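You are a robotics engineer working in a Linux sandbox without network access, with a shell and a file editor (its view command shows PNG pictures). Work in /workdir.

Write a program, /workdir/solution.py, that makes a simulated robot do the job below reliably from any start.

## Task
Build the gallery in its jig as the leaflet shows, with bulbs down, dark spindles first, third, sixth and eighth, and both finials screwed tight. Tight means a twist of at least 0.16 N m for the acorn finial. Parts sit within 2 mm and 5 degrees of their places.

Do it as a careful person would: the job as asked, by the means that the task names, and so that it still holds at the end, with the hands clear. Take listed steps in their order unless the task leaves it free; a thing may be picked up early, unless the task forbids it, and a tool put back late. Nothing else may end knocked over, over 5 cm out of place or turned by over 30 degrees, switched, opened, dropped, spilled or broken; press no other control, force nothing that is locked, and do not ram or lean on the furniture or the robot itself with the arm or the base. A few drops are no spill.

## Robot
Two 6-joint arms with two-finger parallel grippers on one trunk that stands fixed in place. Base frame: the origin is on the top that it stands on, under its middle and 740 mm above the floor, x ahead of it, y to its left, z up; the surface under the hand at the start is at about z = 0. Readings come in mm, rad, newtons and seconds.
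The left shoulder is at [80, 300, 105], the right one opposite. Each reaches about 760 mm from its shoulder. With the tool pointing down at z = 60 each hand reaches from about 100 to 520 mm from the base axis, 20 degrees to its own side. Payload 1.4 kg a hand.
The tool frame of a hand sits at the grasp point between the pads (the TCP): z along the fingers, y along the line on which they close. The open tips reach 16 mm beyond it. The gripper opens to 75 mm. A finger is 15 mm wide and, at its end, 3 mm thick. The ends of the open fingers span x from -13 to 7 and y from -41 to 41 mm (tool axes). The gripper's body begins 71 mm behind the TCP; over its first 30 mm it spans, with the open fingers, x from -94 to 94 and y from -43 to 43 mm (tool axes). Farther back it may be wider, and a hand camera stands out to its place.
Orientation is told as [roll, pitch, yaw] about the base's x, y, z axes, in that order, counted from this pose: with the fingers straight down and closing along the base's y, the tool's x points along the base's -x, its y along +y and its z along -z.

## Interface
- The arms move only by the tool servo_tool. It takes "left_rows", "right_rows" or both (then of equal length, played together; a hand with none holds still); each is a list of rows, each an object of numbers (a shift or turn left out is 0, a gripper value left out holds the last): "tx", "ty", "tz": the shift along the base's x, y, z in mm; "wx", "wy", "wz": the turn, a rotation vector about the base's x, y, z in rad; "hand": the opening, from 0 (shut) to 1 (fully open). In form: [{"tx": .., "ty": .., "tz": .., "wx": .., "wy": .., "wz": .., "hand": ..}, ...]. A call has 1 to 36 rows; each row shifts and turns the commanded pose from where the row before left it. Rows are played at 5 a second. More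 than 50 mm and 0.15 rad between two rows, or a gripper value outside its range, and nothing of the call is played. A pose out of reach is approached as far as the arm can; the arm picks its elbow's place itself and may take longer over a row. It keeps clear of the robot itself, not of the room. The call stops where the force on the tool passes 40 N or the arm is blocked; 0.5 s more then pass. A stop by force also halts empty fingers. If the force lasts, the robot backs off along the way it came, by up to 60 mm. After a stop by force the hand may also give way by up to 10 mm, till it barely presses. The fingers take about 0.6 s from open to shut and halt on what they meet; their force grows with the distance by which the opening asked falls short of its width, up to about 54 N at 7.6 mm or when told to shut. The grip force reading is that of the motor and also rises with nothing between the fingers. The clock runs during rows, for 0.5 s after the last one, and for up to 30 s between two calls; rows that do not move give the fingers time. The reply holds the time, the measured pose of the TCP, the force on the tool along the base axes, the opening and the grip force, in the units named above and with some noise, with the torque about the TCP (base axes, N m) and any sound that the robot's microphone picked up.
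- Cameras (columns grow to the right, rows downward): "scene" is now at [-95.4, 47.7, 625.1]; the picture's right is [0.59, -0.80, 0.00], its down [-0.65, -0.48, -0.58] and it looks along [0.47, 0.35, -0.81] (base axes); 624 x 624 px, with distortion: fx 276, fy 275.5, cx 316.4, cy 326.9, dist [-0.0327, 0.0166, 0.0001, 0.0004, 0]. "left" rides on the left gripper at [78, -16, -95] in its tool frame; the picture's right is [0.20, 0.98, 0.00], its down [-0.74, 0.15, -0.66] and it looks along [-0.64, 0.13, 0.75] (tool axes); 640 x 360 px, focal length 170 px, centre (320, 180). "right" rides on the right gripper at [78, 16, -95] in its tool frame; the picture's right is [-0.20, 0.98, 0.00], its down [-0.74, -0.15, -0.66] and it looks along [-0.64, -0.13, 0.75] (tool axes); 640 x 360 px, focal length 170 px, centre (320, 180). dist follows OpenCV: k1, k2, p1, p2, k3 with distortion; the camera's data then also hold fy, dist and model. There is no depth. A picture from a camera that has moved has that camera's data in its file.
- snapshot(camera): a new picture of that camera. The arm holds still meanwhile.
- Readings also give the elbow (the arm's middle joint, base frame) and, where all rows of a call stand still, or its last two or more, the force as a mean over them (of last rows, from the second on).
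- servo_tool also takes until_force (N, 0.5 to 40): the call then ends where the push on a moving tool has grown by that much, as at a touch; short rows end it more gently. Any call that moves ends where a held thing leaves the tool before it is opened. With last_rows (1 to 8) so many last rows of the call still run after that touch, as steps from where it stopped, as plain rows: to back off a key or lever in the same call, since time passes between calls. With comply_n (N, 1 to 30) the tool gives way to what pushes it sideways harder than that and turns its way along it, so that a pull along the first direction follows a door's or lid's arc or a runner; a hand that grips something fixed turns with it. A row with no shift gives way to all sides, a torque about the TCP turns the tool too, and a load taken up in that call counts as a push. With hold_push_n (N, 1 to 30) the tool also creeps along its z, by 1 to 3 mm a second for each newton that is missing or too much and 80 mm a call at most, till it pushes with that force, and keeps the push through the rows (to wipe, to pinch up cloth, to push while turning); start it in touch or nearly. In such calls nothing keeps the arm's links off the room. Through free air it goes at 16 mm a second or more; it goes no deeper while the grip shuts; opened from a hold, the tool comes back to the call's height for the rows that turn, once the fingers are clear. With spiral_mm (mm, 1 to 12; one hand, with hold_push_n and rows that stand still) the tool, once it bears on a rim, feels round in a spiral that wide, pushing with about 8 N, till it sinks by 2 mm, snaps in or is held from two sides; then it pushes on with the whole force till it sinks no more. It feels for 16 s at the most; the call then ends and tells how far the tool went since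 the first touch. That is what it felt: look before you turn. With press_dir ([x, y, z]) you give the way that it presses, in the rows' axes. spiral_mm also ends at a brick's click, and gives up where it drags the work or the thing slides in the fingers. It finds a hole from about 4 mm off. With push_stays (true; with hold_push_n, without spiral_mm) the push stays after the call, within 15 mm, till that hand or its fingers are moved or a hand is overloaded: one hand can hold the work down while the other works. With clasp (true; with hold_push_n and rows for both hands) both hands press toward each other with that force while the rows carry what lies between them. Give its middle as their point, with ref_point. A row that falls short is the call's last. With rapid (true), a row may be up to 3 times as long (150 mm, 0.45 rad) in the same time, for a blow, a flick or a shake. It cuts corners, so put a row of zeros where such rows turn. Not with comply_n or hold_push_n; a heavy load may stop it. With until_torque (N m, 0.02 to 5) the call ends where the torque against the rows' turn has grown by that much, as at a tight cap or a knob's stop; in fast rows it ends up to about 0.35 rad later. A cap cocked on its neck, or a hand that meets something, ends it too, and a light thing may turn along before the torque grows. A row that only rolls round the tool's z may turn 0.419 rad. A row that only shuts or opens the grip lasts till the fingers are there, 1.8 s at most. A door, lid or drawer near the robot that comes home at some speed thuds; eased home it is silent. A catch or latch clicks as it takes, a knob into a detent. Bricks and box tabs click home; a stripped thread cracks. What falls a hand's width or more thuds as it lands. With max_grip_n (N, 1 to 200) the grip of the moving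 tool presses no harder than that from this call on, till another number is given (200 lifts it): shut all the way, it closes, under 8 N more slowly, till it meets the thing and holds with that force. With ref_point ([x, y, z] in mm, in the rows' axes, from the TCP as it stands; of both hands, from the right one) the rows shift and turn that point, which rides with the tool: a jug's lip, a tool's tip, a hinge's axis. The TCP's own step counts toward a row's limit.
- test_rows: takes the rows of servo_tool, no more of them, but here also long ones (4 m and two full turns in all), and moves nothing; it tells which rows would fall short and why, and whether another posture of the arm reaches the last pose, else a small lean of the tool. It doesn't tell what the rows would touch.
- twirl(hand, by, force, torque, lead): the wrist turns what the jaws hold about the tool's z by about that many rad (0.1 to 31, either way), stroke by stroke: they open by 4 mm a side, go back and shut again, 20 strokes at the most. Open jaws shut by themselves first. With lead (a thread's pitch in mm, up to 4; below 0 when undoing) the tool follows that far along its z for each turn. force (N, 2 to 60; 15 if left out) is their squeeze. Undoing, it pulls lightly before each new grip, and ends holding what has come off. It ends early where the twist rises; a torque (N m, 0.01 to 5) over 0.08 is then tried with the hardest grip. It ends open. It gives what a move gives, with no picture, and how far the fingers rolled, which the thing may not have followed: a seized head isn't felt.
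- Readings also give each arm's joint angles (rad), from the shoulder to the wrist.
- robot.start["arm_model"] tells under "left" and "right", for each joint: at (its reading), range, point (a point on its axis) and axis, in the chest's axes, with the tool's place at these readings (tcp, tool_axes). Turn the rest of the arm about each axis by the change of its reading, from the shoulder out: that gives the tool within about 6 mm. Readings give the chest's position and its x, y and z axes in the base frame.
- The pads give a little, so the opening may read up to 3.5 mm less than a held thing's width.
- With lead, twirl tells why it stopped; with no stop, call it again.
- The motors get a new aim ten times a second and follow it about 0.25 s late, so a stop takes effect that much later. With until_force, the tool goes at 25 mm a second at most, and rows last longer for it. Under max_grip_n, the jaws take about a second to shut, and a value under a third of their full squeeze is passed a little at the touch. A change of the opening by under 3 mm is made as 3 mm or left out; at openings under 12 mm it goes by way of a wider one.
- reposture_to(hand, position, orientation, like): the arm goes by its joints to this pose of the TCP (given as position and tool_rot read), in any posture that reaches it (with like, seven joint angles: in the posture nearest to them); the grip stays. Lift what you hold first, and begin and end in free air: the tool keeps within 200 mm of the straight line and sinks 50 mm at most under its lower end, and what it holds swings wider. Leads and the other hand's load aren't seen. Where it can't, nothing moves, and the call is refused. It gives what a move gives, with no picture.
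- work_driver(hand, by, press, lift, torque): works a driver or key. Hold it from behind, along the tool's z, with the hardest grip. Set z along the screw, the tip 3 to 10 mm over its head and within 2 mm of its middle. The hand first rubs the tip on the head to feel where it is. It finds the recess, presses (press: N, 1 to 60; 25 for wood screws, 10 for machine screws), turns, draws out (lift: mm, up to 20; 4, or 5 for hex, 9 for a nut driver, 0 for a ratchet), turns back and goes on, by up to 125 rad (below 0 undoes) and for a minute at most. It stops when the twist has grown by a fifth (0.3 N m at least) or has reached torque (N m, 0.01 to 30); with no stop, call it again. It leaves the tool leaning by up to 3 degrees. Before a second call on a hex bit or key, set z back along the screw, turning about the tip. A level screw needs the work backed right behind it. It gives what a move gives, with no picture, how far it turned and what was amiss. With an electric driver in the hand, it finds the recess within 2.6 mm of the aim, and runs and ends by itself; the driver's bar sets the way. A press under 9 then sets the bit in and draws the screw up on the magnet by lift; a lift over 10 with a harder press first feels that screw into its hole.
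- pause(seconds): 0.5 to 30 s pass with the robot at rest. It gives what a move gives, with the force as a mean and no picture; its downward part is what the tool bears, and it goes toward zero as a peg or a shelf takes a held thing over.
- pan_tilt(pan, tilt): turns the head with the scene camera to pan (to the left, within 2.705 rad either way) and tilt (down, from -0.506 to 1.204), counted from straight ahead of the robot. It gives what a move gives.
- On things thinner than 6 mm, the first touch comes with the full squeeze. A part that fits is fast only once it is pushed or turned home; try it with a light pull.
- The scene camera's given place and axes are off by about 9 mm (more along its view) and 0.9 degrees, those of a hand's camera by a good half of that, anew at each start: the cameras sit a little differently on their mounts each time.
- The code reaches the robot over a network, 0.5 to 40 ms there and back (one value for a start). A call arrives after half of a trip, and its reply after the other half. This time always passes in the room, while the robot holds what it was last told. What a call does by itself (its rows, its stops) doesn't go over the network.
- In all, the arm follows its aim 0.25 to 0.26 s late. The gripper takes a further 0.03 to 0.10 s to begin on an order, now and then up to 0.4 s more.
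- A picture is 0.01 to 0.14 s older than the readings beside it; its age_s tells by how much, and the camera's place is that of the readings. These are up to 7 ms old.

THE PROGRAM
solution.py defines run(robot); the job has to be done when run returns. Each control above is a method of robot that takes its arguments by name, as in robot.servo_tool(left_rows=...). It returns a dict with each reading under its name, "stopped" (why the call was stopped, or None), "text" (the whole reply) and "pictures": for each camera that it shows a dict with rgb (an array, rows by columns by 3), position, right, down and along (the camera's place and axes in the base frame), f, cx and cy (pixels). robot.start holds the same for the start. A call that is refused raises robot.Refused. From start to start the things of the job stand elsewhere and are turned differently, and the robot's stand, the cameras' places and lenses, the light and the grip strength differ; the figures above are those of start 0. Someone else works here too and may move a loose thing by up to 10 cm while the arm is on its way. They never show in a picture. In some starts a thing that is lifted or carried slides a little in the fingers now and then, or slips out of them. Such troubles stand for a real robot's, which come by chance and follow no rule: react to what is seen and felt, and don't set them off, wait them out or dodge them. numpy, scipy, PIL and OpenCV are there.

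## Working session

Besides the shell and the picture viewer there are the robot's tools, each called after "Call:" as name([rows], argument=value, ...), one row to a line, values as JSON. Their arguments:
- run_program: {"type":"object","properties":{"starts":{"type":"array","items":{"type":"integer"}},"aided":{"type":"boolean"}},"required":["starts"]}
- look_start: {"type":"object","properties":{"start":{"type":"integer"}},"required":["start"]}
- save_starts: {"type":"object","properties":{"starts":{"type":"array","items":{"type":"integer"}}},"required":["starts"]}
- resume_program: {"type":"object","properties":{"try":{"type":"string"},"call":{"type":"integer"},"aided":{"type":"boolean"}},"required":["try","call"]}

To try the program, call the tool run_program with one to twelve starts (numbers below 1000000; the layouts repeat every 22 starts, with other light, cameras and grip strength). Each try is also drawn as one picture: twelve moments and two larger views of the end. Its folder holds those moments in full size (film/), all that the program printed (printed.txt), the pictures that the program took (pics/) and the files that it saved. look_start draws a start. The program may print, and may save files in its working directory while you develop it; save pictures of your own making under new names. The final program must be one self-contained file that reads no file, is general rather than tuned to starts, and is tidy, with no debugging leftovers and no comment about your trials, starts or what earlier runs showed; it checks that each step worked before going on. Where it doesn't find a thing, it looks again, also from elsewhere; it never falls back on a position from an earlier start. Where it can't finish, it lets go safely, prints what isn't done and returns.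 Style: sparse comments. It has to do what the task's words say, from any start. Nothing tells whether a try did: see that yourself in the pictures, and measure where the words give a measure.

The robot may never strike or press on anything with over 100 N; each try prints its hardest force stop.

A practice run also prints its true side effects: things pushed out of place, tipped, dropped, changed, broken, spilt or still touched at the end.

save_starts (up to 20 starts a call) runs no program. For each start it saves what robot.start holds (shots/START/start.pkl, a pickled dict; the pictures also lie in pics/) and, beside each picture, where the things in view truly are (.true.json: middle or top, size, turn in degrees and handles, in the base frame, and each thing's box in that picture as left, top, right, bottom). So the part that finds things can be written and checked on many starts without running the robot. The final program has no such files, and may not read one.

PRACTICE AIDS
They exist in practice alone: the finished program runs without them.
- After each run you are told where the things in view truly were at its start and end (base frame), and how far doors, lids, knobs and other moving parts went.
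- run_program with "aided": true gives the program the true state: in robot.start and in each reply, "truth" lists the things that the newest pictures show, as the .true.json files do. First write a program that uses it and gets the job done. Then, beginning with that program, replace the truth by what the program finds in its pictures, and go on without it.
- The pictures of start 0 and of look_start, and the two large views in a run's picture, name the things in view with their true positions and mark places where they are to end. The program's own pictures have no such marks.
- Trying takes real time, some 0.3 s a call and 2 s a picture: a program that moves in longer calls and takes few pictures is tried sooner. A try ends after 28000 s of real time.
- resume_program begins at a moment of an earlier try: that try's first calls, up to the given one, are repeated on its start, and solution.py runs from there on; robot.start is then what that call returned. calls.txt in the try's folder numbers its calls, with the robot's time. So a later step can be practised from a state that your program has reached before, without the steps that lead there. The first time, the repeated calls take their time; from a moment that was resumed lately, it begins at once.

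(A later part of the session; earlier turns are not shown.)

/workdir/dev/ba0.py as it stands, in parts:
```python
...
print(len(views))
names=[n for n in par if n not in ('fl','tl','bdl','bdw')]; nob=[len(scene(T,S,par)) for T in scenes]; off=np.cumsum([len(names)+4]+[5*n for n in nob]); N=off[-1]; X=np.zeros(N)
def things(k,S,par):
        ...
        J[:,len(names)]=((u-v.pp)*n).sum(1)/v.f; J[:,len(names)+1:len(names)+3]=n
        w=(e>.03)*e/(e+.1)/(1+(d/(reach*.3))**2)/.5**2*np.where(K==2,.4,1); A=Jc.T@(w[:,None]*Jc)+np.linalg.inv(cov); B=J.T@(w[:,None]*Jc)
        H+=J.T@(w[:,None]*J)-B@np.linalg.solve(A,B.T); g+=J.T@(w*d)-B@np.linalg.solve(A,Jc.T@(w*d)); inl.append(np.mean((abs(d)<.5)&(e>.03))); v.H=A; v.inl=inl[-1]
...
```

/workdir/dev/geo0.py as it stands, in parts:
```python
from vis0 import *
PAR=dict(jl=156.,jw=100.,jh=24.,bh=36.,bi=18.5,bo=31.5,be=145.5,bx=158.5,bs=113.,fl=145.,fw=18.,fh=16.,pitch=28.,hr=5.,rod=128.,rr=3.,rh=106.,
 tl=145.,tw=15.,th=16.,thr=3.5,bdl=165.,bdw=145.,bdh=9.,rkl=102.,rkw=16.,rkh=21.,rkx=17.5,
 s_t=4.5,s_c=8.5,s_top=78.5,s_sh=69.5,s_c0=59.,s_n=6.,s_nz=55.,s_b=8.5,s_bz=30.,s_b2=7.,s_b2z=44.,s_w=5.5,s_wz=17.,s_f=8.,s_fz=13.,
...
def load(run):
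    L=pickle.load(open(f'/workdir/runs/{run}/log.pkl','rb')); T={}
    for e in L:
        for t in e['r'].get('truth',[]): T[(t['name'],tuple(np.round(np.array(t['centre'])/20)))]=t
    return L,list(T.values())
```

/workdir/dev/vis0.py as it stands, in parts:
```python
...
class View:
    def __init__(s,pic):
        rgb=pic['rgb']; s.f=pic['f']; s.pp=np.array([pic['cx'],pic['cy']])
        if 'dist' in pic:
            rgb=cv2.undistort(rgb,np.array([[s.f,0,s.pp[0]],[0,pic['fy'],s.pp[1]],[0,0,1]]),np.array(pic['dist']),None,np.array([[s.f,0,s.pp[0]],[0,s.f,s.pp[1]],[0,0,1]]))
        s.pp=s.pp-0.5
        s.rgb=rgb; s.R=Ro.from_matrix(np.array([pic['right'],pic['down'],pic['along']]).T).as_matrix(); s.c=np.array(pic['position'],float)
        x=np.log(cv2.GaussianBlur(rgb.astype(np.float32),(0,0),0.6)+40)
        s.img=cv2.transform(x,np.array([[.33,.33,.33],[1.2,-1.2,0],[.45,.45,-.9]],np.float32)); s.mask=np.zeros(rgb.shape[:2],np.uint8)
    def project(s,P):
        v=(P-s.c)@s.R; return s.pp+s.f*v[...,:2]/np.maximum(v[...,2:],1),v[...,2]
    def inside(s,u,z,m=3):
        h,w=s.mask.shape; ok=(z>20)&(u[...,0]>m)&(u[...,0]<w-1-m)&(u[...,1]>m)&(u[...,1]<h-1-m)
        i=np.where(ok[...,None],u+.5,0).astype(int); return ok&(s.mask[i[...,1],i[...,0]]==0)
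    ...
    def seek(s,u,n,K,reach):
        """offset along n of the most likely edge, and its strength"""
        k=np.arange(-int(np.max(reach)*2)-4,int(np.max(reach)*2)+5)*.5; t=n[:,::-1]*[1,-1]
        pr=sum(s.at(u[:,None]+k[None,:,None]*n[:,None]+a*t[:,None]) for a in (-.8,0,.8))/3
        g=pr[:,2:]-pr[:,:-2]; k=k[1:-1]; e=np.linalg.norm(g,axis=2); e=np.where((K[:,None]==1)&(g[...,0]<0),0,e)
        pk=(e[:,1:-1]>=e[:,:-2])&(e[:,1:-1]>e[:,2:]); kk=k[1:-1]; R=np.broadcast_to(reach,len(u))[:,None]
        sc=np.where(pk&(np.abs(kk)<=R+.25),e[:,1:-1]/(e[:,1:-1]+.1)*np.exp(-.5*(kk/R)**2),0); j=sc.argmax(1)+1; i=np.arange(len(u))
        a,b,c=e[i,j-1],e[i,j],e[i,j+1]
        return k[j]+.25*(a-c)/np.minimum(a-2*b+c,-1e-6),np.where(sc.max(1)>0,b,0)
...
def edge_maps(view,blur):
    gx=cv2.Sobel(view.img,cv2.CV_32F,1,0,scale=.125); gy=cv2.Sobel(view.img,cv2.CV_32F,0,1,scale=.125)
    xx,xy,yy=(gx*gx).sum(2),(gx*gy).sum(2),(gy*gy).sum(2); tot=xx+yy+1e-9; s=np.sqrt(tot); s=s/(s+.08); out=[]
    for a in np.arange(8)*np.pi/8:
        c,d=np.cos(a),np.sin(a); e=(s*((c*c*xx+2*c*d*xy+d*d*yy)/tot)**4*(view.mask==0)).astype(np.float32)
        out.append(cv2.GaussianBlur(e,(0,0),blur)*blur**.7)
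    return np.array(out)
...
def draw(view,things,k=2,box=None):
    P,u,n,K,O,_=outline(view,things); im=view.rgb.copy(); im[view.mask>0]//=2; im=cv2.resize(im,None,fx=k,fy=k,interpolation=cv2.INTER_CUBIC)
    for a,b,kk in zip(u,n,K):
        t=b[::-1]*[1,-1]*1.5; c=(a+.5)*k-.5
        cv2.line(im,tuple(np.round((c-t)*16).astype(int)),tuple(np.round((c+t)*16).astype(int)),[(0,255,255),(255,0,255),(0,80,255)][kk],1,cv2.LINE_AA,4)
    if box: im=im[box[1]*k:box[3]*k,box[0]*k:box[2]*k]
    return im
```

View /tmp/m.png

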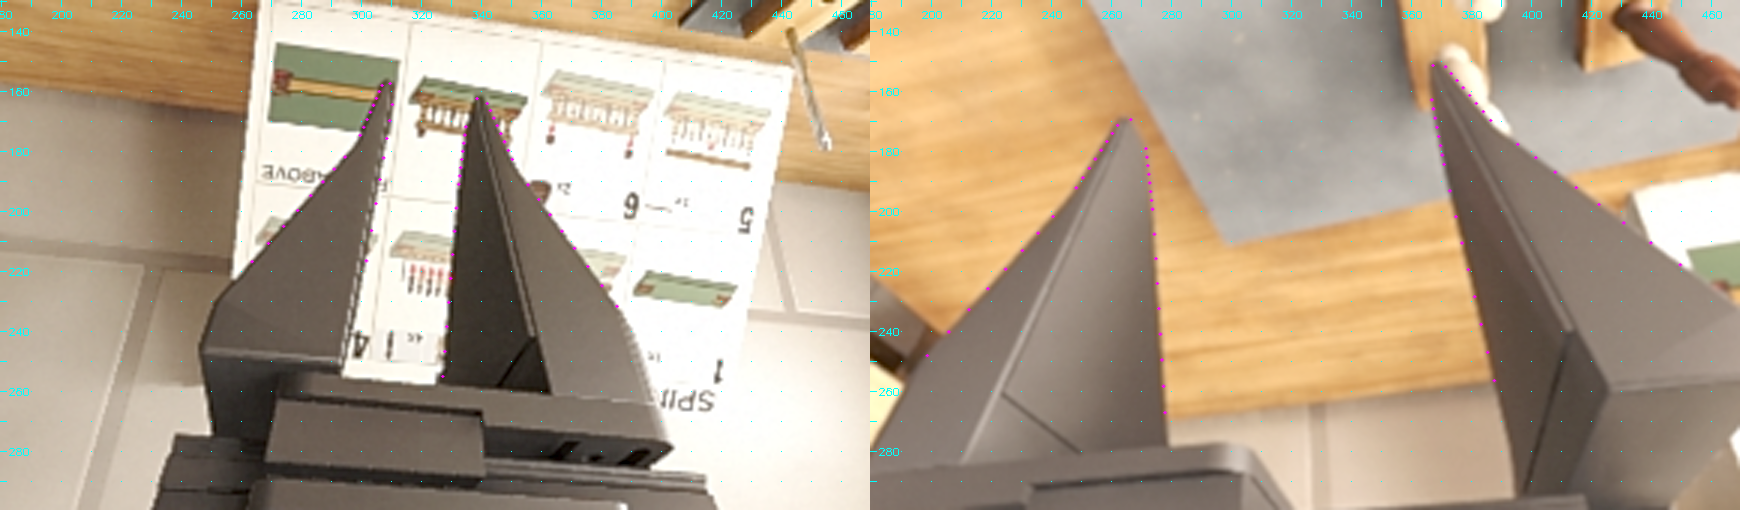

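View /tmp/m2.png

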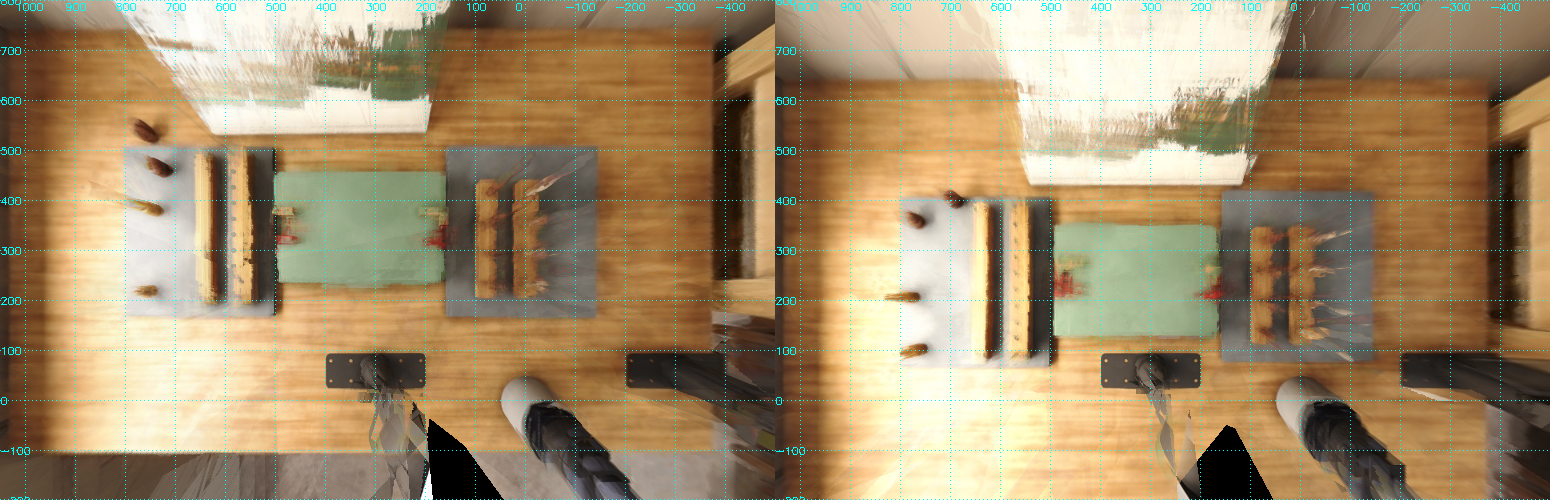

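```bash
cd /workdir; python3 - <<'EOF'
s=open('dev/vis0.py').read()
s=s.replace("x=np.log(cv2.GaussianBlur(rgb.astype(np.float32),(0,0),0.6)+40)","x=cv2.GaussianBlur(rgb.astype(np.float32),(0,0),0.6)+40")
s=s.replace("g=pr[:,2:]-pr[:,:-2]; k=k[1:-1]; e=np.linalg.norm(g,axis=2); e=np.where((K[:,None]==1)&(g[...,0]<0),0,e)","g=pr[:,2:]-pr[:,:-2]; k=k[1:-1]; e=np.linalg.norm(g,axis=2)/pr[...,0].mean(1)[:,None]; e=np.where((K[:,None]==1)&(g[...,0]<0),0,e)")
s=s.replace("tot=xx+yy+1e-9; s=np.sqrt(tot);","tot=xx+yy+1e-9; s=np.sqrt(tot)/view.img[...,0];")
s=s.replace("s.pp=s.pp-0.5","s.pp=s.pp-0.3")
open('dev/vis0.py','w').write(s)
s=open('dev/geo0.py').read()
s=s.replace("jl=156.,jw=100.,jh=24.,bh=36.,bi=18.5,bo=31.5,be=145.5,bx=158.5,bs=113.,fl=145.,fw=18.,fh=16.,pitch=28.,hr=5.,rod=128.,","jl=158.5,jw=100.,jh=26.,bh=34.5,bi=18.5,bo=31.5,be=145.5,bx=158.5,bs=110.,fl=145.,fw=18.,fh=20.,pitch=28.,hr=4.,rod=127.5,")
s=s.replace("rkl=102.,rkw=16.,rkh=21.,rkx=17.5","rkl=105.,rkw=16.,rkh=21.,rkx=15.")
open('dev/geo0.py','w').write(s)
s=open('dev/ba0.py').read()
s=s.replace("if n not in ('fl','tl','bdl','bdw')","if n not in ('bdh',)")
s=s.replace("np.where(K==2,.4,1); A=","np.where(K==2,.4,1)*np.where(P[:,2]<1,.05,1); A=")
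open('dev/ba0.py','w').write(s)
EOF
time python3 dev/ba0.py 006_start6 006_start3 | tail -4 | cut -c1-1200; cat > /tmp/t.py <<'EOF'
import sys; sys.path.insert(0,'/workdir/dev')
from geo0 import *
D=pickle.load(open('/tmp/ba.pkl','rb')); ims=[]
for idx,ctr,k in ((5,[0,0,40],5),(9,[0,0,40],5),(3,[0,0,30],6),(13,[0,0,16],6),(1,[-127,0,70],4),(0,[140,0,30],4)):
    best=[]
    for v in D['views']:
        if v.run or v.inl<.55: continue
        sh,R,p=D['th'][0][idx]; X=p+R@ctr; u,z=v.project(X[None]); d=X-v.c
        if v.inside(u,z,45)[0]: best.append((np.linalg.norm(d)*(1+.8*(abs(d[2])/np.linalg.norm(d))**2),v,u[0]))
    _,v,u=min(best,key=lambda b:b[0]); h=150//k; x,y=np.clip(u.astype(int),h,[640-h,360-h])
    a=draw(v,D['th'][0],k,(x-h,y-h,x+h,y+h)); b=cv2.resize(v.rgb,None,fx=k,fy=k,interpolation=cv2.INTER_CUBIC)[(y-h)*k:(y+h)*k,(x-h)*k:(x+h)*k]
    ims.append(np.vstack([cv2.resize(a,(300,300))[::-1,::-1],cv2.resize(b,(300,300))[::-1,::-1]]))
cv2.imwrite('/tmp/m.png',np.hstack(ims)[...,::-1])
EOF
python3 /tmp/t.py
```

```text
9 0.778 [ 0.02 -0.09 -0.06]
{'jl': 158.52, 'jw': 99.66, 'jh': 25.83, 'bh': 34.33, 'bi': 18.35, 'bo': 31.09, 'be': 145.46, 'bx': 158.54, 'bs': 109.5, 'fl': 144.89, 'fw': 17.55, 'fh': 19.56, 'pitch': 27.97, 'hr': 3.91, 'rod': 127.14, 'rr': 2.66, 'rh': 105.28, 'tl': 144.58, 'tw': 14.24, 'th': 15.67, 'thr': 2.84, 'bdl': 164.68, 'bdw': 144.69, 'bdh': 9.0, 'rkl': 107.26, 'rkw': 16.05, 'rkh': 20.94, 'rkx': 17.29, 's_t': 3.92, 's_c': 6.92, 's_top': 76.91, 's_sh': 68.89, 's_c0': 58.73, 's_n': 6.21, 's_nz': 54.48, 's_b': 8.11, 's_bz': 27.61, 's_b2': 4.72, 's_b2z': 49.15, 's_w': 4.38, 's_wz': 17.8, 's_f': 7.31, 's_fz': 13.84, 'p_r': 11.53, 'p_z': 12.37, 'p_w': 9.32, 'p_wz': 22.7, 'p_m': 9.73, 'p_h': 2.73, 'f_r': 13.67, 'f_z': 13.32, 'f_b': 11.74, 'f_r1': 13.31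, 'f_z1': 13.29, 'f_r2': 11.18, 'f_r3': 8.98, 'f_r4': 3.54, 'f_h': 3.0}
[('jig', [-0.1, 0.2]), ('foot', [-0.1, 0.3]), ('top', [-0.0, 0.2]), ('post', [-0.0, 0.2]), ('post', [0.2, 0.4]), ('spindle', [0.0, -0.2]), ('spindle', [0.1, -0.2]), ('spindle', [0.2, -0.2]), ('spindle', [0.2, -0.2]), ('spindle', [0.0, -0.1]), ('spindle', [-0.0, 0.0]), ('spindle', [0.1, -0.2]), ('spindle', [0.0, -0.1]), ('finial', [0.1, 0.3]), ('board', [-0.0, -0.1]), ('rack', [-0.2, 0.0]), ('rack', [-0.3, 0.0]), ('board', [-0.2, -0.3])]
[('jig', [-0.2, 0.1]), ('foot', [-0.3, 0.2]), ('top', [-0.2, 0.0]), ('post', [-0.2, 0.1]), ('post', [0.1, 0.1]), ('spindle', [-0.3, -0.5]), ('spindle', [-0.2, 0.2]), ('spindle', [-0.2, -0.1]), ('spindle', [-0.1, -0.3]), ('spindle', [0.3, -0.3]), ('spindle', [0.2, 0.1]), ('spindle', [0.4, 0.1]), ('spindle', [0.3, -0.1]), ('finial', [-0.2, 0.1]), ('finial', [-0.2, -0.1]), ('board', [-0.2, -0.5]), ('board', [0.5, 0.2]), ('rack', [0.0, 0.4]), ('rack', [0.4, 0.3])]
real	1m25.347s
user	2m38.880s
sys	0m1.937s
```

View /tmp/m.png

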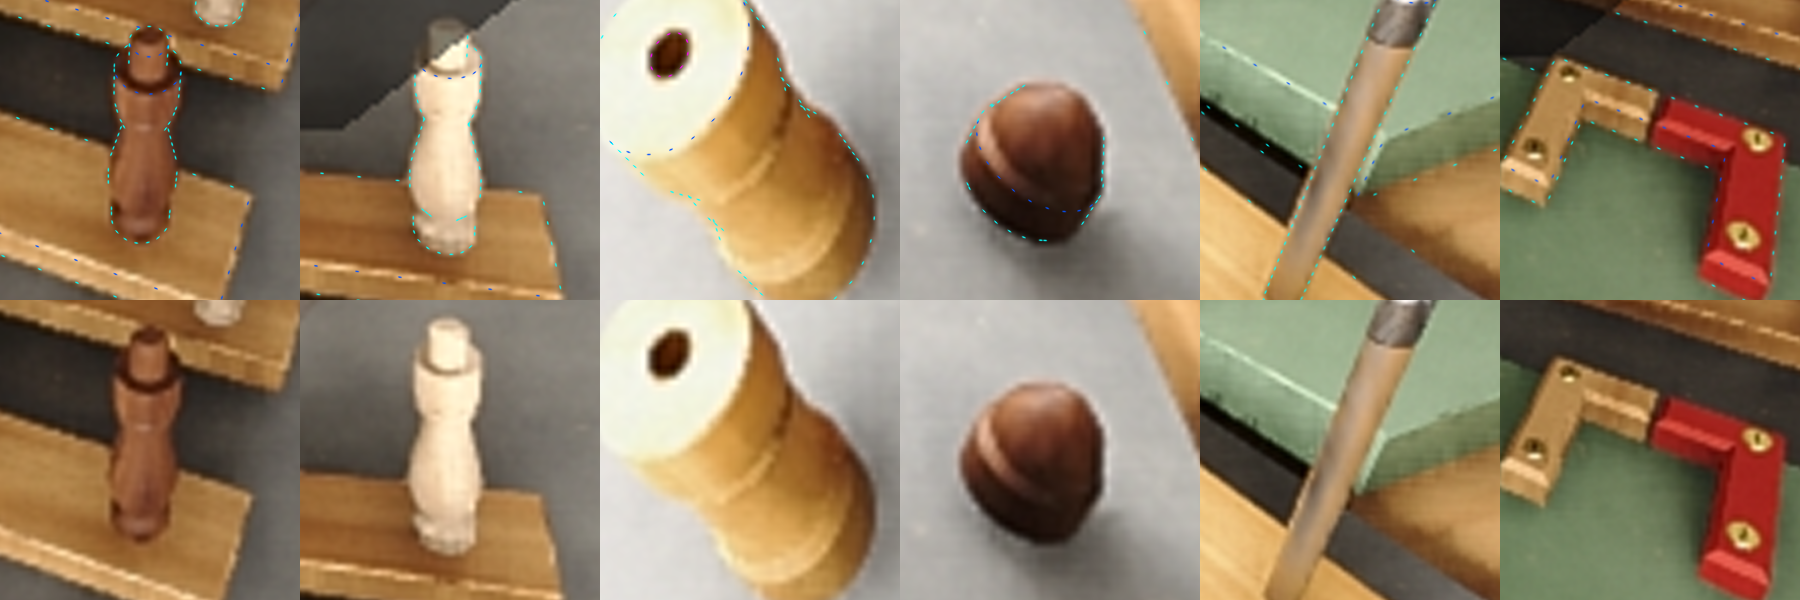

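```bash
cd /workdir; ls -la . dev runs | head -100; wc -l dev/*.py
```

```text
.:
total 36
drwxr-xr-x  7 agent agent 4096 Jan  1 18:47 .
drwxr-xr-x 22 root  root  4096 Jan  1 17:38 ..
drwxr-xr-x  2 agent agent 4096 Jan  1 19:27 dev
drwxr-xr-x  2 agent agent 4096 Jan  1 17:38 pics
drwxr-xr-x  7 agent agent 4096 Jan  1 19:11 runs
drwxr-xr-x 42 agent agent 4096 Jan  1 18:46 shots
-rw-r--r--  1 agent agent 5940 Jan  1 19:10 solution.py
drwxr-xr-x  3 agent agent 4096 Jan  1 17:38 start0

dev:
total 68
drwxr-xr-x 2 agent agent 4096 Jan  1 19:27 .
drwxr-xr-x 7 agent agent 4096 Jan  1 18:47 ..
-rw-r--r-- 1 agent agent 3139 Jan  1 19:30 ba0.py
-rw-r--r-- 1 agent agent  973 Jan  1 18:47 base0.py
-rw-r--r-- 1 agent agent 2352 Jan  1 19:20 err0.py
-rw-r--r-- 1 agent agent 2712 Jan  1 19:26 err1.py
-rw-r--r-- 1 agent agent 4118 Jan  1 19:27 fing0.py
-rw-r--r-- 1 agent agent 4140 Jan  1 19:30 geo0.py
-rw-r--r-- 1 agent agent 4353 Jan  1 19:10 kin0.py
-rw-r--r-- 1 agent agent 1072 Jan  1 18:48 mont.py
-rw-r--r-- 1 agent agent 9317 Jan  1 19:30 vis0.py
-rw-r--r-- 1 agent agent  709 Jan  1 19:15 zoom.py

runs:
total 28
drwxr-xr-x 7 agent agent 4096 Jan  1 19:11 .
drwxr-xr-x 7 agent agent 4096 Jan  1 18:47 ..
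drwxr-xr-x 3 agent agent 4096 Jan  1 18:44 002_start1
drwxr-xr-x 4 agent agent 4096 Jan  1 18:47 004_start1
drwxr-xr-x 4 agent agent 4096 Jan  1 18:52 005_start1
drwxr-xr-x 4 agent agent 4096 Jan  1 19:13 006_start3
drwxr-xr-x 4 agent agent 4096 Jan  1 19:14 006_start6
   44 dev/ba0.py
   19 dev/base0.py
   31 dev/err0.py
   37 dev/err1.py
   66 dev/fing0.py
   53 dev/geo0.py
   80 dev/kin0.py
   19 dev/mont.py
  132 dev/vis0.py
   13 dev/zoom.py
  494 total
```

```bash
cd /workdir/dev; cat kin0.py; echo ------; cat vis0.py
```

```text
import numpy as np, pickle, json
from scipy.spatial.transform import Rotation as Ro
R0=np.diag([-1.,1.,-1.])
def rot(rpy): return Ro.from_euler('xyz',rpy).as_matrix()@R0
def Rx(a): c,s=np.cos(a),np.sin(a); return np.array([[1,0,0],[0,c,-s],[0,s,c]])
def Ry(a): c,s=np.cos(a),np.sin(a); return np.array([[c,0,s],[0,1,0],[-s,0,c]])
def Rz(a): c,s=np.cos(a),np.sin(a); return np.array([[c,-s,0],[s,c,0],[0,0,1]])
LO=np.array([-2.583,-1.535,0.035,-1.535,0.035,-2.059]); HI=np.array([3.019,2.059,3.054,1.535,3.106,2.059])
G=dict(bx=60.,by=300.,sx=20.,sz=105.,l1=264.,l2=245.,o2=60.,l4=74.,tx=44.,tz=166.3,ty=0.)
def fk(q,s,G=G,full=False):
    b=np.array([G['bx'],s*G['by'],0]); R=Rz(-s*q[0]); P=[b]; Ax=[np.array([0,0,-s*1.])]
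    p=b+R@[G['sx'],0,G['sz']]; P.append(p); Ax.append(R[:,1]); R=R@Ry(q[1])
    p=p+R@[0,0,G['l1']]; P.append(p); Ax.append(R[:,1]); R=R@Ry(q[2])
    p=p+R@[-G['o2'],0,G['l2']]; P.append(p); Ax.append(R[:,1]); R=R@Ry(q[3])
    p=p+R@[0,0,G['l4']]; P.append(p); Ax.append(-s*R[:,0]); R=R@Rx(-s*(q[4]-np.pi/2))
    P.append(p); Ax.append(-s*R[:,2]); R=R@Rz(-s*q[5])
    p=p+R@[G['tx'],s*G['ty'],G['tz']]
    if full: return p,R,np.array(P),np.array(Ax)
    return p,R
def jac(q,s):
    p,R,P,Ax=fk(q,s,full=True)
    return np.vstack([np.cross(Ax,p-P).T,Ax.T])
def ik(p,R,s):
    w=np.array(p)-R@[G['tx'],s*G['ty'],G['tz']]-[G['bx'],s*G['by'],G['sz']]
    az=np.arctan2(w[1],w[0]); M=Rz(-az)@R
    phi=np.arctan2(M[0,2],M[2,2])%(2*np.pi)
    a=np.arcsin(-M[1,2]); N=Rx(-a)@Ry(-phi)@M
    q6=-s*np.arctan2(N[1,0],N[0,0])
    x=np.hypot(w[0],w[1])-G['sx']-G['l4']*np.sin(phi); z=w[2]-G['l4']*np.cos(phi)
    l1=G['l1']; l2=np.hypot(G['l2'],G['o2']); c=(x*x+z*z-l1*l1-l2*l2)/(2*l1*l2)
    if abs(c)>1: return None
    e=np.arccos(c); q2=np.arctan2(x,z)-np.arctan2(l2*np.sin(e),l1+l2*c); q3=e+np.arctan2(G['o2'],G['l2'])
    return np.array([-s*az,q2,q3,phi-q2-q3,np.pi/2-s*a,q6])
def ok(q,m=0.02): return q is not None and (q>LO+m).all() and (q<HI-m).all()
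def q6(r,h): return np.array(r[h+'_joint angles'])[[0,1,3,4,5,6]]
LOG=[]
class A:
    def __init__(s,robot,h):
        s.r=robot; s.h=h; s.s=1 if h=='left' else -1; s.last=robot.start; s.sync()
    def sync(s):
        s.p=np.array(s.last[s.h+'_position']); s.R=rot(s.last[s.h+'_tool_rot'])
    def play(s,poses,hand=None,**k):
        for i in range(0,len(poses),36):
            rows=[]
            for p,R in poses[i:i+36]:
                d=p-s.p; w=Ro.from_matrix(R@s.R.T).as_rotvec(); s.p,s.R=np.array(p,float),R
                row=dict(zip(['tx','ty','tz','wx','wy','wz'],map(float,np.r_[d,w])))
                if hand is not None: row['hand']=hand
                rows.append(row)
            r=s.r.servo_tool(**{s.h+'_rows':rows},**k); s.last=r
            LOG.append(dict(h=s.h,cp=s.p,cR=s.R,r={a:b for a,b in r.items() if a!='pictures'}))
            if r['stopped'] or 'out of reach' in r['text']:
                print('STOP',r['stopped'],[l for l in r['text'].split('\n') if 'reach' in l]); s.sync(); break
        return r
    def line(s,p,R=None,hand=None,step=40,hold=0,**k):
        p=np.array(p,float); R=s.R if R is None else R
        d=p-s.p; w=Ro.from_matrix(R@s.R.T).as_rotvec()
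        n=int(max(1,np.ceil(np.linalg.norm(d)/step),np.ceil(np.linalg.norm(w)/0.14)))
        return s.play([(s.p+d*t,Ro.from_rotvec(w*t).as_matrix()@s.R) for t in np.arange(1,n+1)/n]+[(p,R)]*hold,hand,**k)
    def joint(s,q,hand=None,hold=1,**k):
        q0=ik(s.p,s.R,s.s); n=1
        while True:
            ps=[fk(q0+(q-q0)*t,s.s) for t in np.arange(n+1)/n]
            if all(np.linalg.norm(a[0]-b[0])<45 and np.linalg.norm(Ro.from_matrix(a[1]@b[1].T).as_rotvec())<0.14 for a,b in zip(ps,ps[1:])): break
            n+=1
        return s.play(ps[1:]+ps[-1:]*hold,hand,**k)
    def to(s,p,rpy,**k):
        q=ik(p,rot(rpy),s.s)
        if not ok(q): print('unreachable',p,rpy,q); return None
        return s.joint(q,**k)
    def snap(s,cam=None):
        r=s.r.snapshot(camera=cam or s.h)
        LOG.append(dict(h=s.h,cp=s.p,cR=s.R,snap=cam or s.h,r=dict(r),last={a:b for a,b in s.last.items() if a!='pictures'}))
        return r
def dump(): pickle.dump(LOG,open('log.pkl','wb'))
def ori(az,tilt,roll=0): return Rz(az)@Ry(-tilt)@Rz(roll)@R0
def pose_to(a,p,R,**k):
    q=ik(p,R,a.s)
    if not ok(q): print('unreachable',p,q); return None
    return a.joint(q,**k)
------
import numpy as np, cv2
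from kin0 import *
def unit(v): return v/np.maximum(np.linalg.norm(v,axis=-1,keepdims=True),1e-9)
def expm(w): return Ro.from_rotvec(w).as_matrix()
class Shape:
    def __init__(s,boxes=(),lathes=(),holes=(),lines=(),step=6.0,counts=None):
        s.boxes=[(np.array(a,float),np.array(b,float)) for a,b,*_ in boxes]; s.lathes=[(np.array([x,y,0.]),np.array(p,float)) for x,y,p in lathes]
        P,T,A,B,K=[],[],[],[],[]; I=np.eye(3); s.counts=[]
        def count(n):
            n=counts[len(s.counts)] if counts else n; s.counts.append(n); return n
        def line(p,q,a,b):
            p,q=np.array(p,float),np.array(q,float); L=np.linalg.norm(q-p); n=count(int(max(1,min(L/step,3*np.sqrt(L)*3/step))))
            for t in (np.arange(n)+.5)/n: P.append(p+(q-p)*t);T.append((q-p)/L);A.append(a);B.append(b);K.append(0)
        def ring(c,r,a,b,k):
            n=count(int(np.clip(r*2.2,10,24)))
            for t in (np.arange(n)+.5)*2*np.pi/n:
                e=np.array([np.cos(t),np.sin(t),0]); P.append(c+r*e);T.append(np.cross(I[2],e)*(np.sign(a[1]) if k else 1));A.append(a[0]*e+a[1]*I[2]);B.append(b[0]*e+b[1]*I[2]);K.append(k)
        for (lo,hi),bx in zip(s.boxes,boxes):
            if len(bx)>2: continue
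            for i in range(3):
                j,k=(i+1)%3,(i+2)%3
                for sj in (0,1):
                    for sk in (0,1):
                        p=lo.copy(); p[j]=(lo,hi)[sj][j]; p[k]=(lo,hi)[sk][k]; q=p.copy(); q[i]=hi[i]
                        line(p,q,I[j]*(2*sj-1),I[k]*(2*sk-1))
        for p,q,a,b in lines: line(p,q,unit(np.array(a,float)),unit(np.array(b,float)))
        for x,y,z,r,up in holes: ring(np.array([x,y,z],float),r,(0,up),(0,up),1)
        S=[]
        for c,pr in s.lathes:
            d=np.diff(pr,axis=0); L=np.linalg.norm(d,axis=1); n=np.c_[d[:,1],-d[:,0]]/L[:,None]
            for i in range(len(d)):
                if i and count(int(n[i-1,0]*n[i,1]-n[i-1,1]*n[i,0]>0.7)): ring(c+[0,0,pr[i,1]],pr[i,0],n[i-1],n[i],0)
                m=count(int(np.ceil(L[i]/3)) if n[i,0]>0.2 else 0)
                for t in (np.arange(m)+.5)/max(m,1): S.append([c[0],c[1],*(pr[i]+d[i]*t),*n[i]])
        s.P,s.T,s.A,s.B=[np.array(x,float).reshape(-1,3) for x in (P,T,A,B)]; s.K=np.array(K,int); s.S=np.array(S).reshape(-1,6)
    def edges(s,eye):
        """all outline points seen from eye: point, normal of the sight plane, facing flag, kind"""
        v=unit(eye-s.P); a=(v*s.A).sum(1); b=(v*s.B).sum(1); m=unit(np.cross(s.T,v))
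        m*=np.where((s.K==0)&((m*(s.A+s.B)).sum(1)<0),-1,1)[:,None]
        vis=np.maximum(a,b)>np.where(s.K==1,0.25,0.08); K=np.where((s.K==0)&(np.minimum(a,b)>0),2,s.K)
        x,y,r,z,nr,nz=s.S.T; ex,ey=eye[0]-x,eye[1]-y; c=(nr*r+nz*(z-eye[2]))/(nr*np.hypot(ex,ey)+1e-9)
        P,M,V=[s.P],[m],[vis]
        for sg in (-1,1):
            f=np.arctan2(ey,ex)+sg*np.arccos(np.clip(c,-1,1))
            P.append(np.c_[x+r*np.cos(f),y+r*np.sin(f),z]); M.append(np.c_[nr*np.cos(f),nr*np.sin(f),nz]); V.append(np.abs(c)<0.95)
        return np.vstack(P),np.vstack(M),np.concatenate(V),np.r_[K,np.zeros(2*len(x),int)]
    def hides(s,eye,P,grow=-0.25):
        d=P-eye; L=np.linalg.norm(d,axis=1); d=d/L[:,None]; d[np.abs(d)<1e-9]=1e-9; out=np.zeros(len(P),bool)
        for lo,hi in s.boxes:
            a,b=(lo-grow-eye)/d,(hi+grow-eye)/d; t0,t1=np.minimum(a,b).max(1),np.maximum(a,b).min(1)
            out|=(t0<t1)&(t0<L-0.5)&(t1>0)
        for c,pr in s.lathes:
            e=eye-c; R=pr[:,0].max()+grow; A=d[:,0]**2+d[:,1]**2; tm=-(d[:,:2]@e[:2])/A; h=(R*R-e[:2]@e[:2])/A+tm*tm
            a,b=(pr[0,1]-grow-e[2])/d[:,2],(pr[-1,1]+grow-e[2])/d[:,2]; w=np.sqrt(np.maximum(h,0))
            t0=np.maximum(np.maximum(tm-w,np.minimum(a,b)),0); t1=np.minimum(np.minimum(tm+w,np.maximum(a,b)),L-0.5)
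            i=np.nonzero((h>0)&(t0<t1))[0]
            if len(i):
                X=e+(t0[i,None]+(t1-t0)[i,None]*np.linspace(.02,.98,14))[...,None]*d[i,None]
                out[i]|=(np.hypot(X[...,0],X[...,1])<np.interp(X[...,2],pr[1:-1,1],pr[1:-1,0])+grow).any(1)
        return out
class View:
    def __init__(s,pic):
        rgb=pic['rgb']; s.f=pic['f']; s.pp=np.array([pic['cx'],pic['cy']])
        if 'dist' in pic:
            rgb=cv2.undistort(rgb,np.array([[s.f,0,s.pp[0]],[0,pic['fy'],s.pp[1]],[0,0,1]]),np.array(pic['dist']),None,np.array([[s.f,0,s.pp[0]],[0,s.f,s.pp[1]],[0,0,1]]))
        s.pp=s.pp-0.3
        s.rgb=rgb; s.R=Ro.from_matrix(np.array([pic['right'],pic['down'],pic['along']]).T).as_matrix(); s.c=np.array(pic['position'],float)
        x=cv2.GaussianBlur(rgb.astype(np.float32),(0,0),0.6)+40
        s.img=cv2.transform(x,np.array([[.33,.33,.33],[1.2,-1.2,0],[.45,.45,-.9]],np.float32)); s.mask=np.zeros(rgb.shape[:2],np.uint8)
    def project(s,P):
        v=(P-s.c)@s.R; return s.pp+s.f*v[...,:2]/np.maximum(v[...,2:],1),v[...,2]
    def inside(s,u,z,m=3):
        h,w=s.mask.shape; ok=(z>20)&(u[...,0]>m)&(u[...,0]<w-1-m)&(u[...,1]>m)&(u[...,1]<h-1-m)
        i=np.where(ok[...,None],u+.5,0).astype(int); return ok&(s.mask[i[...,1],i[...,0]]==0)
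    def at(s,u,img=None):
        u=u.astype(np.float32); return cv2.remap(s.img if img is None else img,u[...,0],u[...,1],cv2.INTER_LINEAR,borderMode=cv2.BORDER_REPLICATE)
    def jac(s,P):
        v=(P-s.c)@s.R; return s.f*(s.R.T[None,:2]-v[:,:2,None]/v[:,2,None,None]*s.R.T[None,2:])/v[:,2,None,None]
    def seek(s,u,n,K,reach):
        """offset along n of the most likely edge, and its strength"""
        k=np.arange(-int(np.max(reach)*2)-4,int(np.max(reach)*2)+5)*.5; t=n[:,::-1]*[1,-1]
        pr=sum(s.at(u[:,None]+k[None,:,None]*n[:,None]+a*t[:,None]) for a in (-.8,0,.8))/3
        g=pr[:,2:]-pr[:,:-2]; k=k[1:-1]; e=np.linalg.norm(g,axis=2)/pr[...,0].mean(1)[:,None]; e=np.where((K[:,None]==1)&(g[...,0]<0),0,e)
        pk=(e[:,1:-1]>=e[:,:-2])&(e[:,1:-1]>e[:,2:]); kk=k[1:-1]; R=np.broadcast_to(reach,len(u))[:,None]
        sc=np.where(pk&(np.abs(kk)<=R+.25),e[:,1:-1]/(e[:,1:-1]+.1)*np.exp(-.5*(kk/R)**2),0); j=sc.argmax(1)+1; i=np.arange(len(u))
        a,b,c=e[i,j-1],e[i,j],e[i,j+1]
        return k[j]+.25*(a-c)/np.minimum(a-2*b+c,-1e-6),np.where(sc.max(1)>0,b,0)
def outline(view,things):
    P,M,K,O,ID=[],[],[],[],[]
    for k,(sh,R,p) in enumerate(things):
        x,m,v,kind=sh.edges((view.c-p)@R); P.append(x[v]@R.T+p); M.append(m[v]@R.T); K.append(kind[v]); O.append(np.full(v.sum(),k)); ID.append(np.nonzero(v)[0])
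    P,M,K,O,ID=map(np.concatenate,(P,M,K,O,ID)); u,z=view.project(P); ok=view.inside(u,z)
    for k,(sh,R,p) in enumerate(things):
        i=np.nonzero(ok)[0]; ok[i]=~sh.hides((view.c-p)@R,(P[i]-p)@R)
    return P[ok],u[ok],unit((M[ok]@view.R)[:,:2]),K[ok],O[ok],ID[ok]
def twist(view,P,about):
    J=view.jac(P); return np.concatenate([J,np.cross((P-about)[:,None],J)],2)
def edge_maps(view,blur):
    gx=cv2.Sobel(view.img,cv2.CV_32F,1,0,scale=.125); gy=cv2.Sobel(view.img,cv2.CV_32F,0,1,scale=.125)
    xx,xy,yy=(gx*gx).sum(2),(gx*gy).sum(2),(gy*gy).sum(2); tot=xx+yy+1e-9; s=np.sqrt(tot)/view.img[...,0]; s=s/(s+.08); out=[]
    for a in np.arange(8)*np.pi/8:
        c,d=np.cos(a),np.sin(a); e=(s*((c*c*xx+2*c*d*xy+d*d*yy)/tot)**4*(view.mask==0)).astype(np.float32)
        out.append(cv2.GaussianBlur(e,(0,0),blur)*blur**.7)
    return np.array(out)
def coarse(view,things,cov,rng,blurs=(5,4,3,2,1.5,1)):
    mean=np.zeros(6); c0,R0=view.c.copy(),view.R.copy()
    P,u,n,K,O,_=outline(view,things); 
    if len(P)<30: return 0
    i=rng.permutation(len(P))[:500]; P,u,n=P[i],u[i],n[i]; J=-twist(view,P,view.c); b=np.round(np.arctan2(n[:,1],n[:,0])/np.pi*8).astype(int)%8
    h,w=view.mask.shape; L=np.linalg.cholesky(cov); Ci=np.linalg.inv(cov); D=rng.normal(size=(4000,6))@L.T
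    for k,bl in enumerate(blurs):
        E=edge_maps(view,bl); U=u+(D@J.reshape(-1,6).T).reshape(len(D),-1,2)+.5
        sc=E[b,np.clip(U[...,1],0,h-1).astype(int),np.clip(U[...,0],0,w-1).astype(int)].mean(1)-.002*((D@Ci)*D).sum(1)
        best=D[np.argsort(-sc)[:40]]; D=np.repeat(best,30,0); D=np.vstack([best,D+rng.normal(size=D.shape)@L.T*.3*.65**k])
    view.c=c0+best[0,:3]; view.R=expm(best[0,3:])@R0; return sc.max()
def refine(view,things,cov,reaches=(4,3,2,2,1.5)):
    c0,R0=view.c.copy(),view.R.copy(); Ci=np.linalg.inv(cov)
    for reach in reaches:
        P,u,n,K,O,ID=outline(view,things)
        if len(P)<10: return None
        d,e=view.seek(u,n,K,reach); J=-(n[:,:,None]*twist(view,P,view.c)).sum(1); x=np.zeros(6); x0=np.r_[view.c-c0,Ro.from_matrix(view.R@R0.T).as_rotvec()]
        for it in range(5):
            w=(e>.03)*e/(e+.1)/(1+((d-J@x)/(reach*.3))**2)/.5**2*np.where(K==2,.4,1); H=J.T@(w[:,None]*J)+Ci; x=np.linalg.solve(H,J.T@(w*d)-Ci@x0)
        view.c=view.c+x[:3]; view.R=expm(x[3:])@view.R
    return dict(H=H,n=len(P),inl=np.mean((np.abs(d-J@x)<.8)&(e>.03)),P=P,u=u,nn=n,d=d,e=e,K=K,O=O,ID=ID)
def draw(view,things,k=2,box=None):
    P,u,n,K,O,_=outline(view,things); im=view.rgb.copy(); im[view.mask>0]//=2; im=cv2.resize(im,None,fx=k,fy=k,interpolation=cv2.INTER_CUBIC)
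    for a,b,kk in zip(u,n,K):
        t=b[::-1]*[1,-1]*1.5; c=(a+.5)*k-.5
        cv2.line(im,tuple(np.round((c-t)*16).astype(int)),tuple(np.round((c+t)*16).astype(int)),[(0,255,255),(255,0,255),(0,80,255)][kk],1,cv2.LINE_AA,4)
    if box: im=im[box[1]*k:box[3]*k,box[0]*k:box[2]*k]
    return im
```

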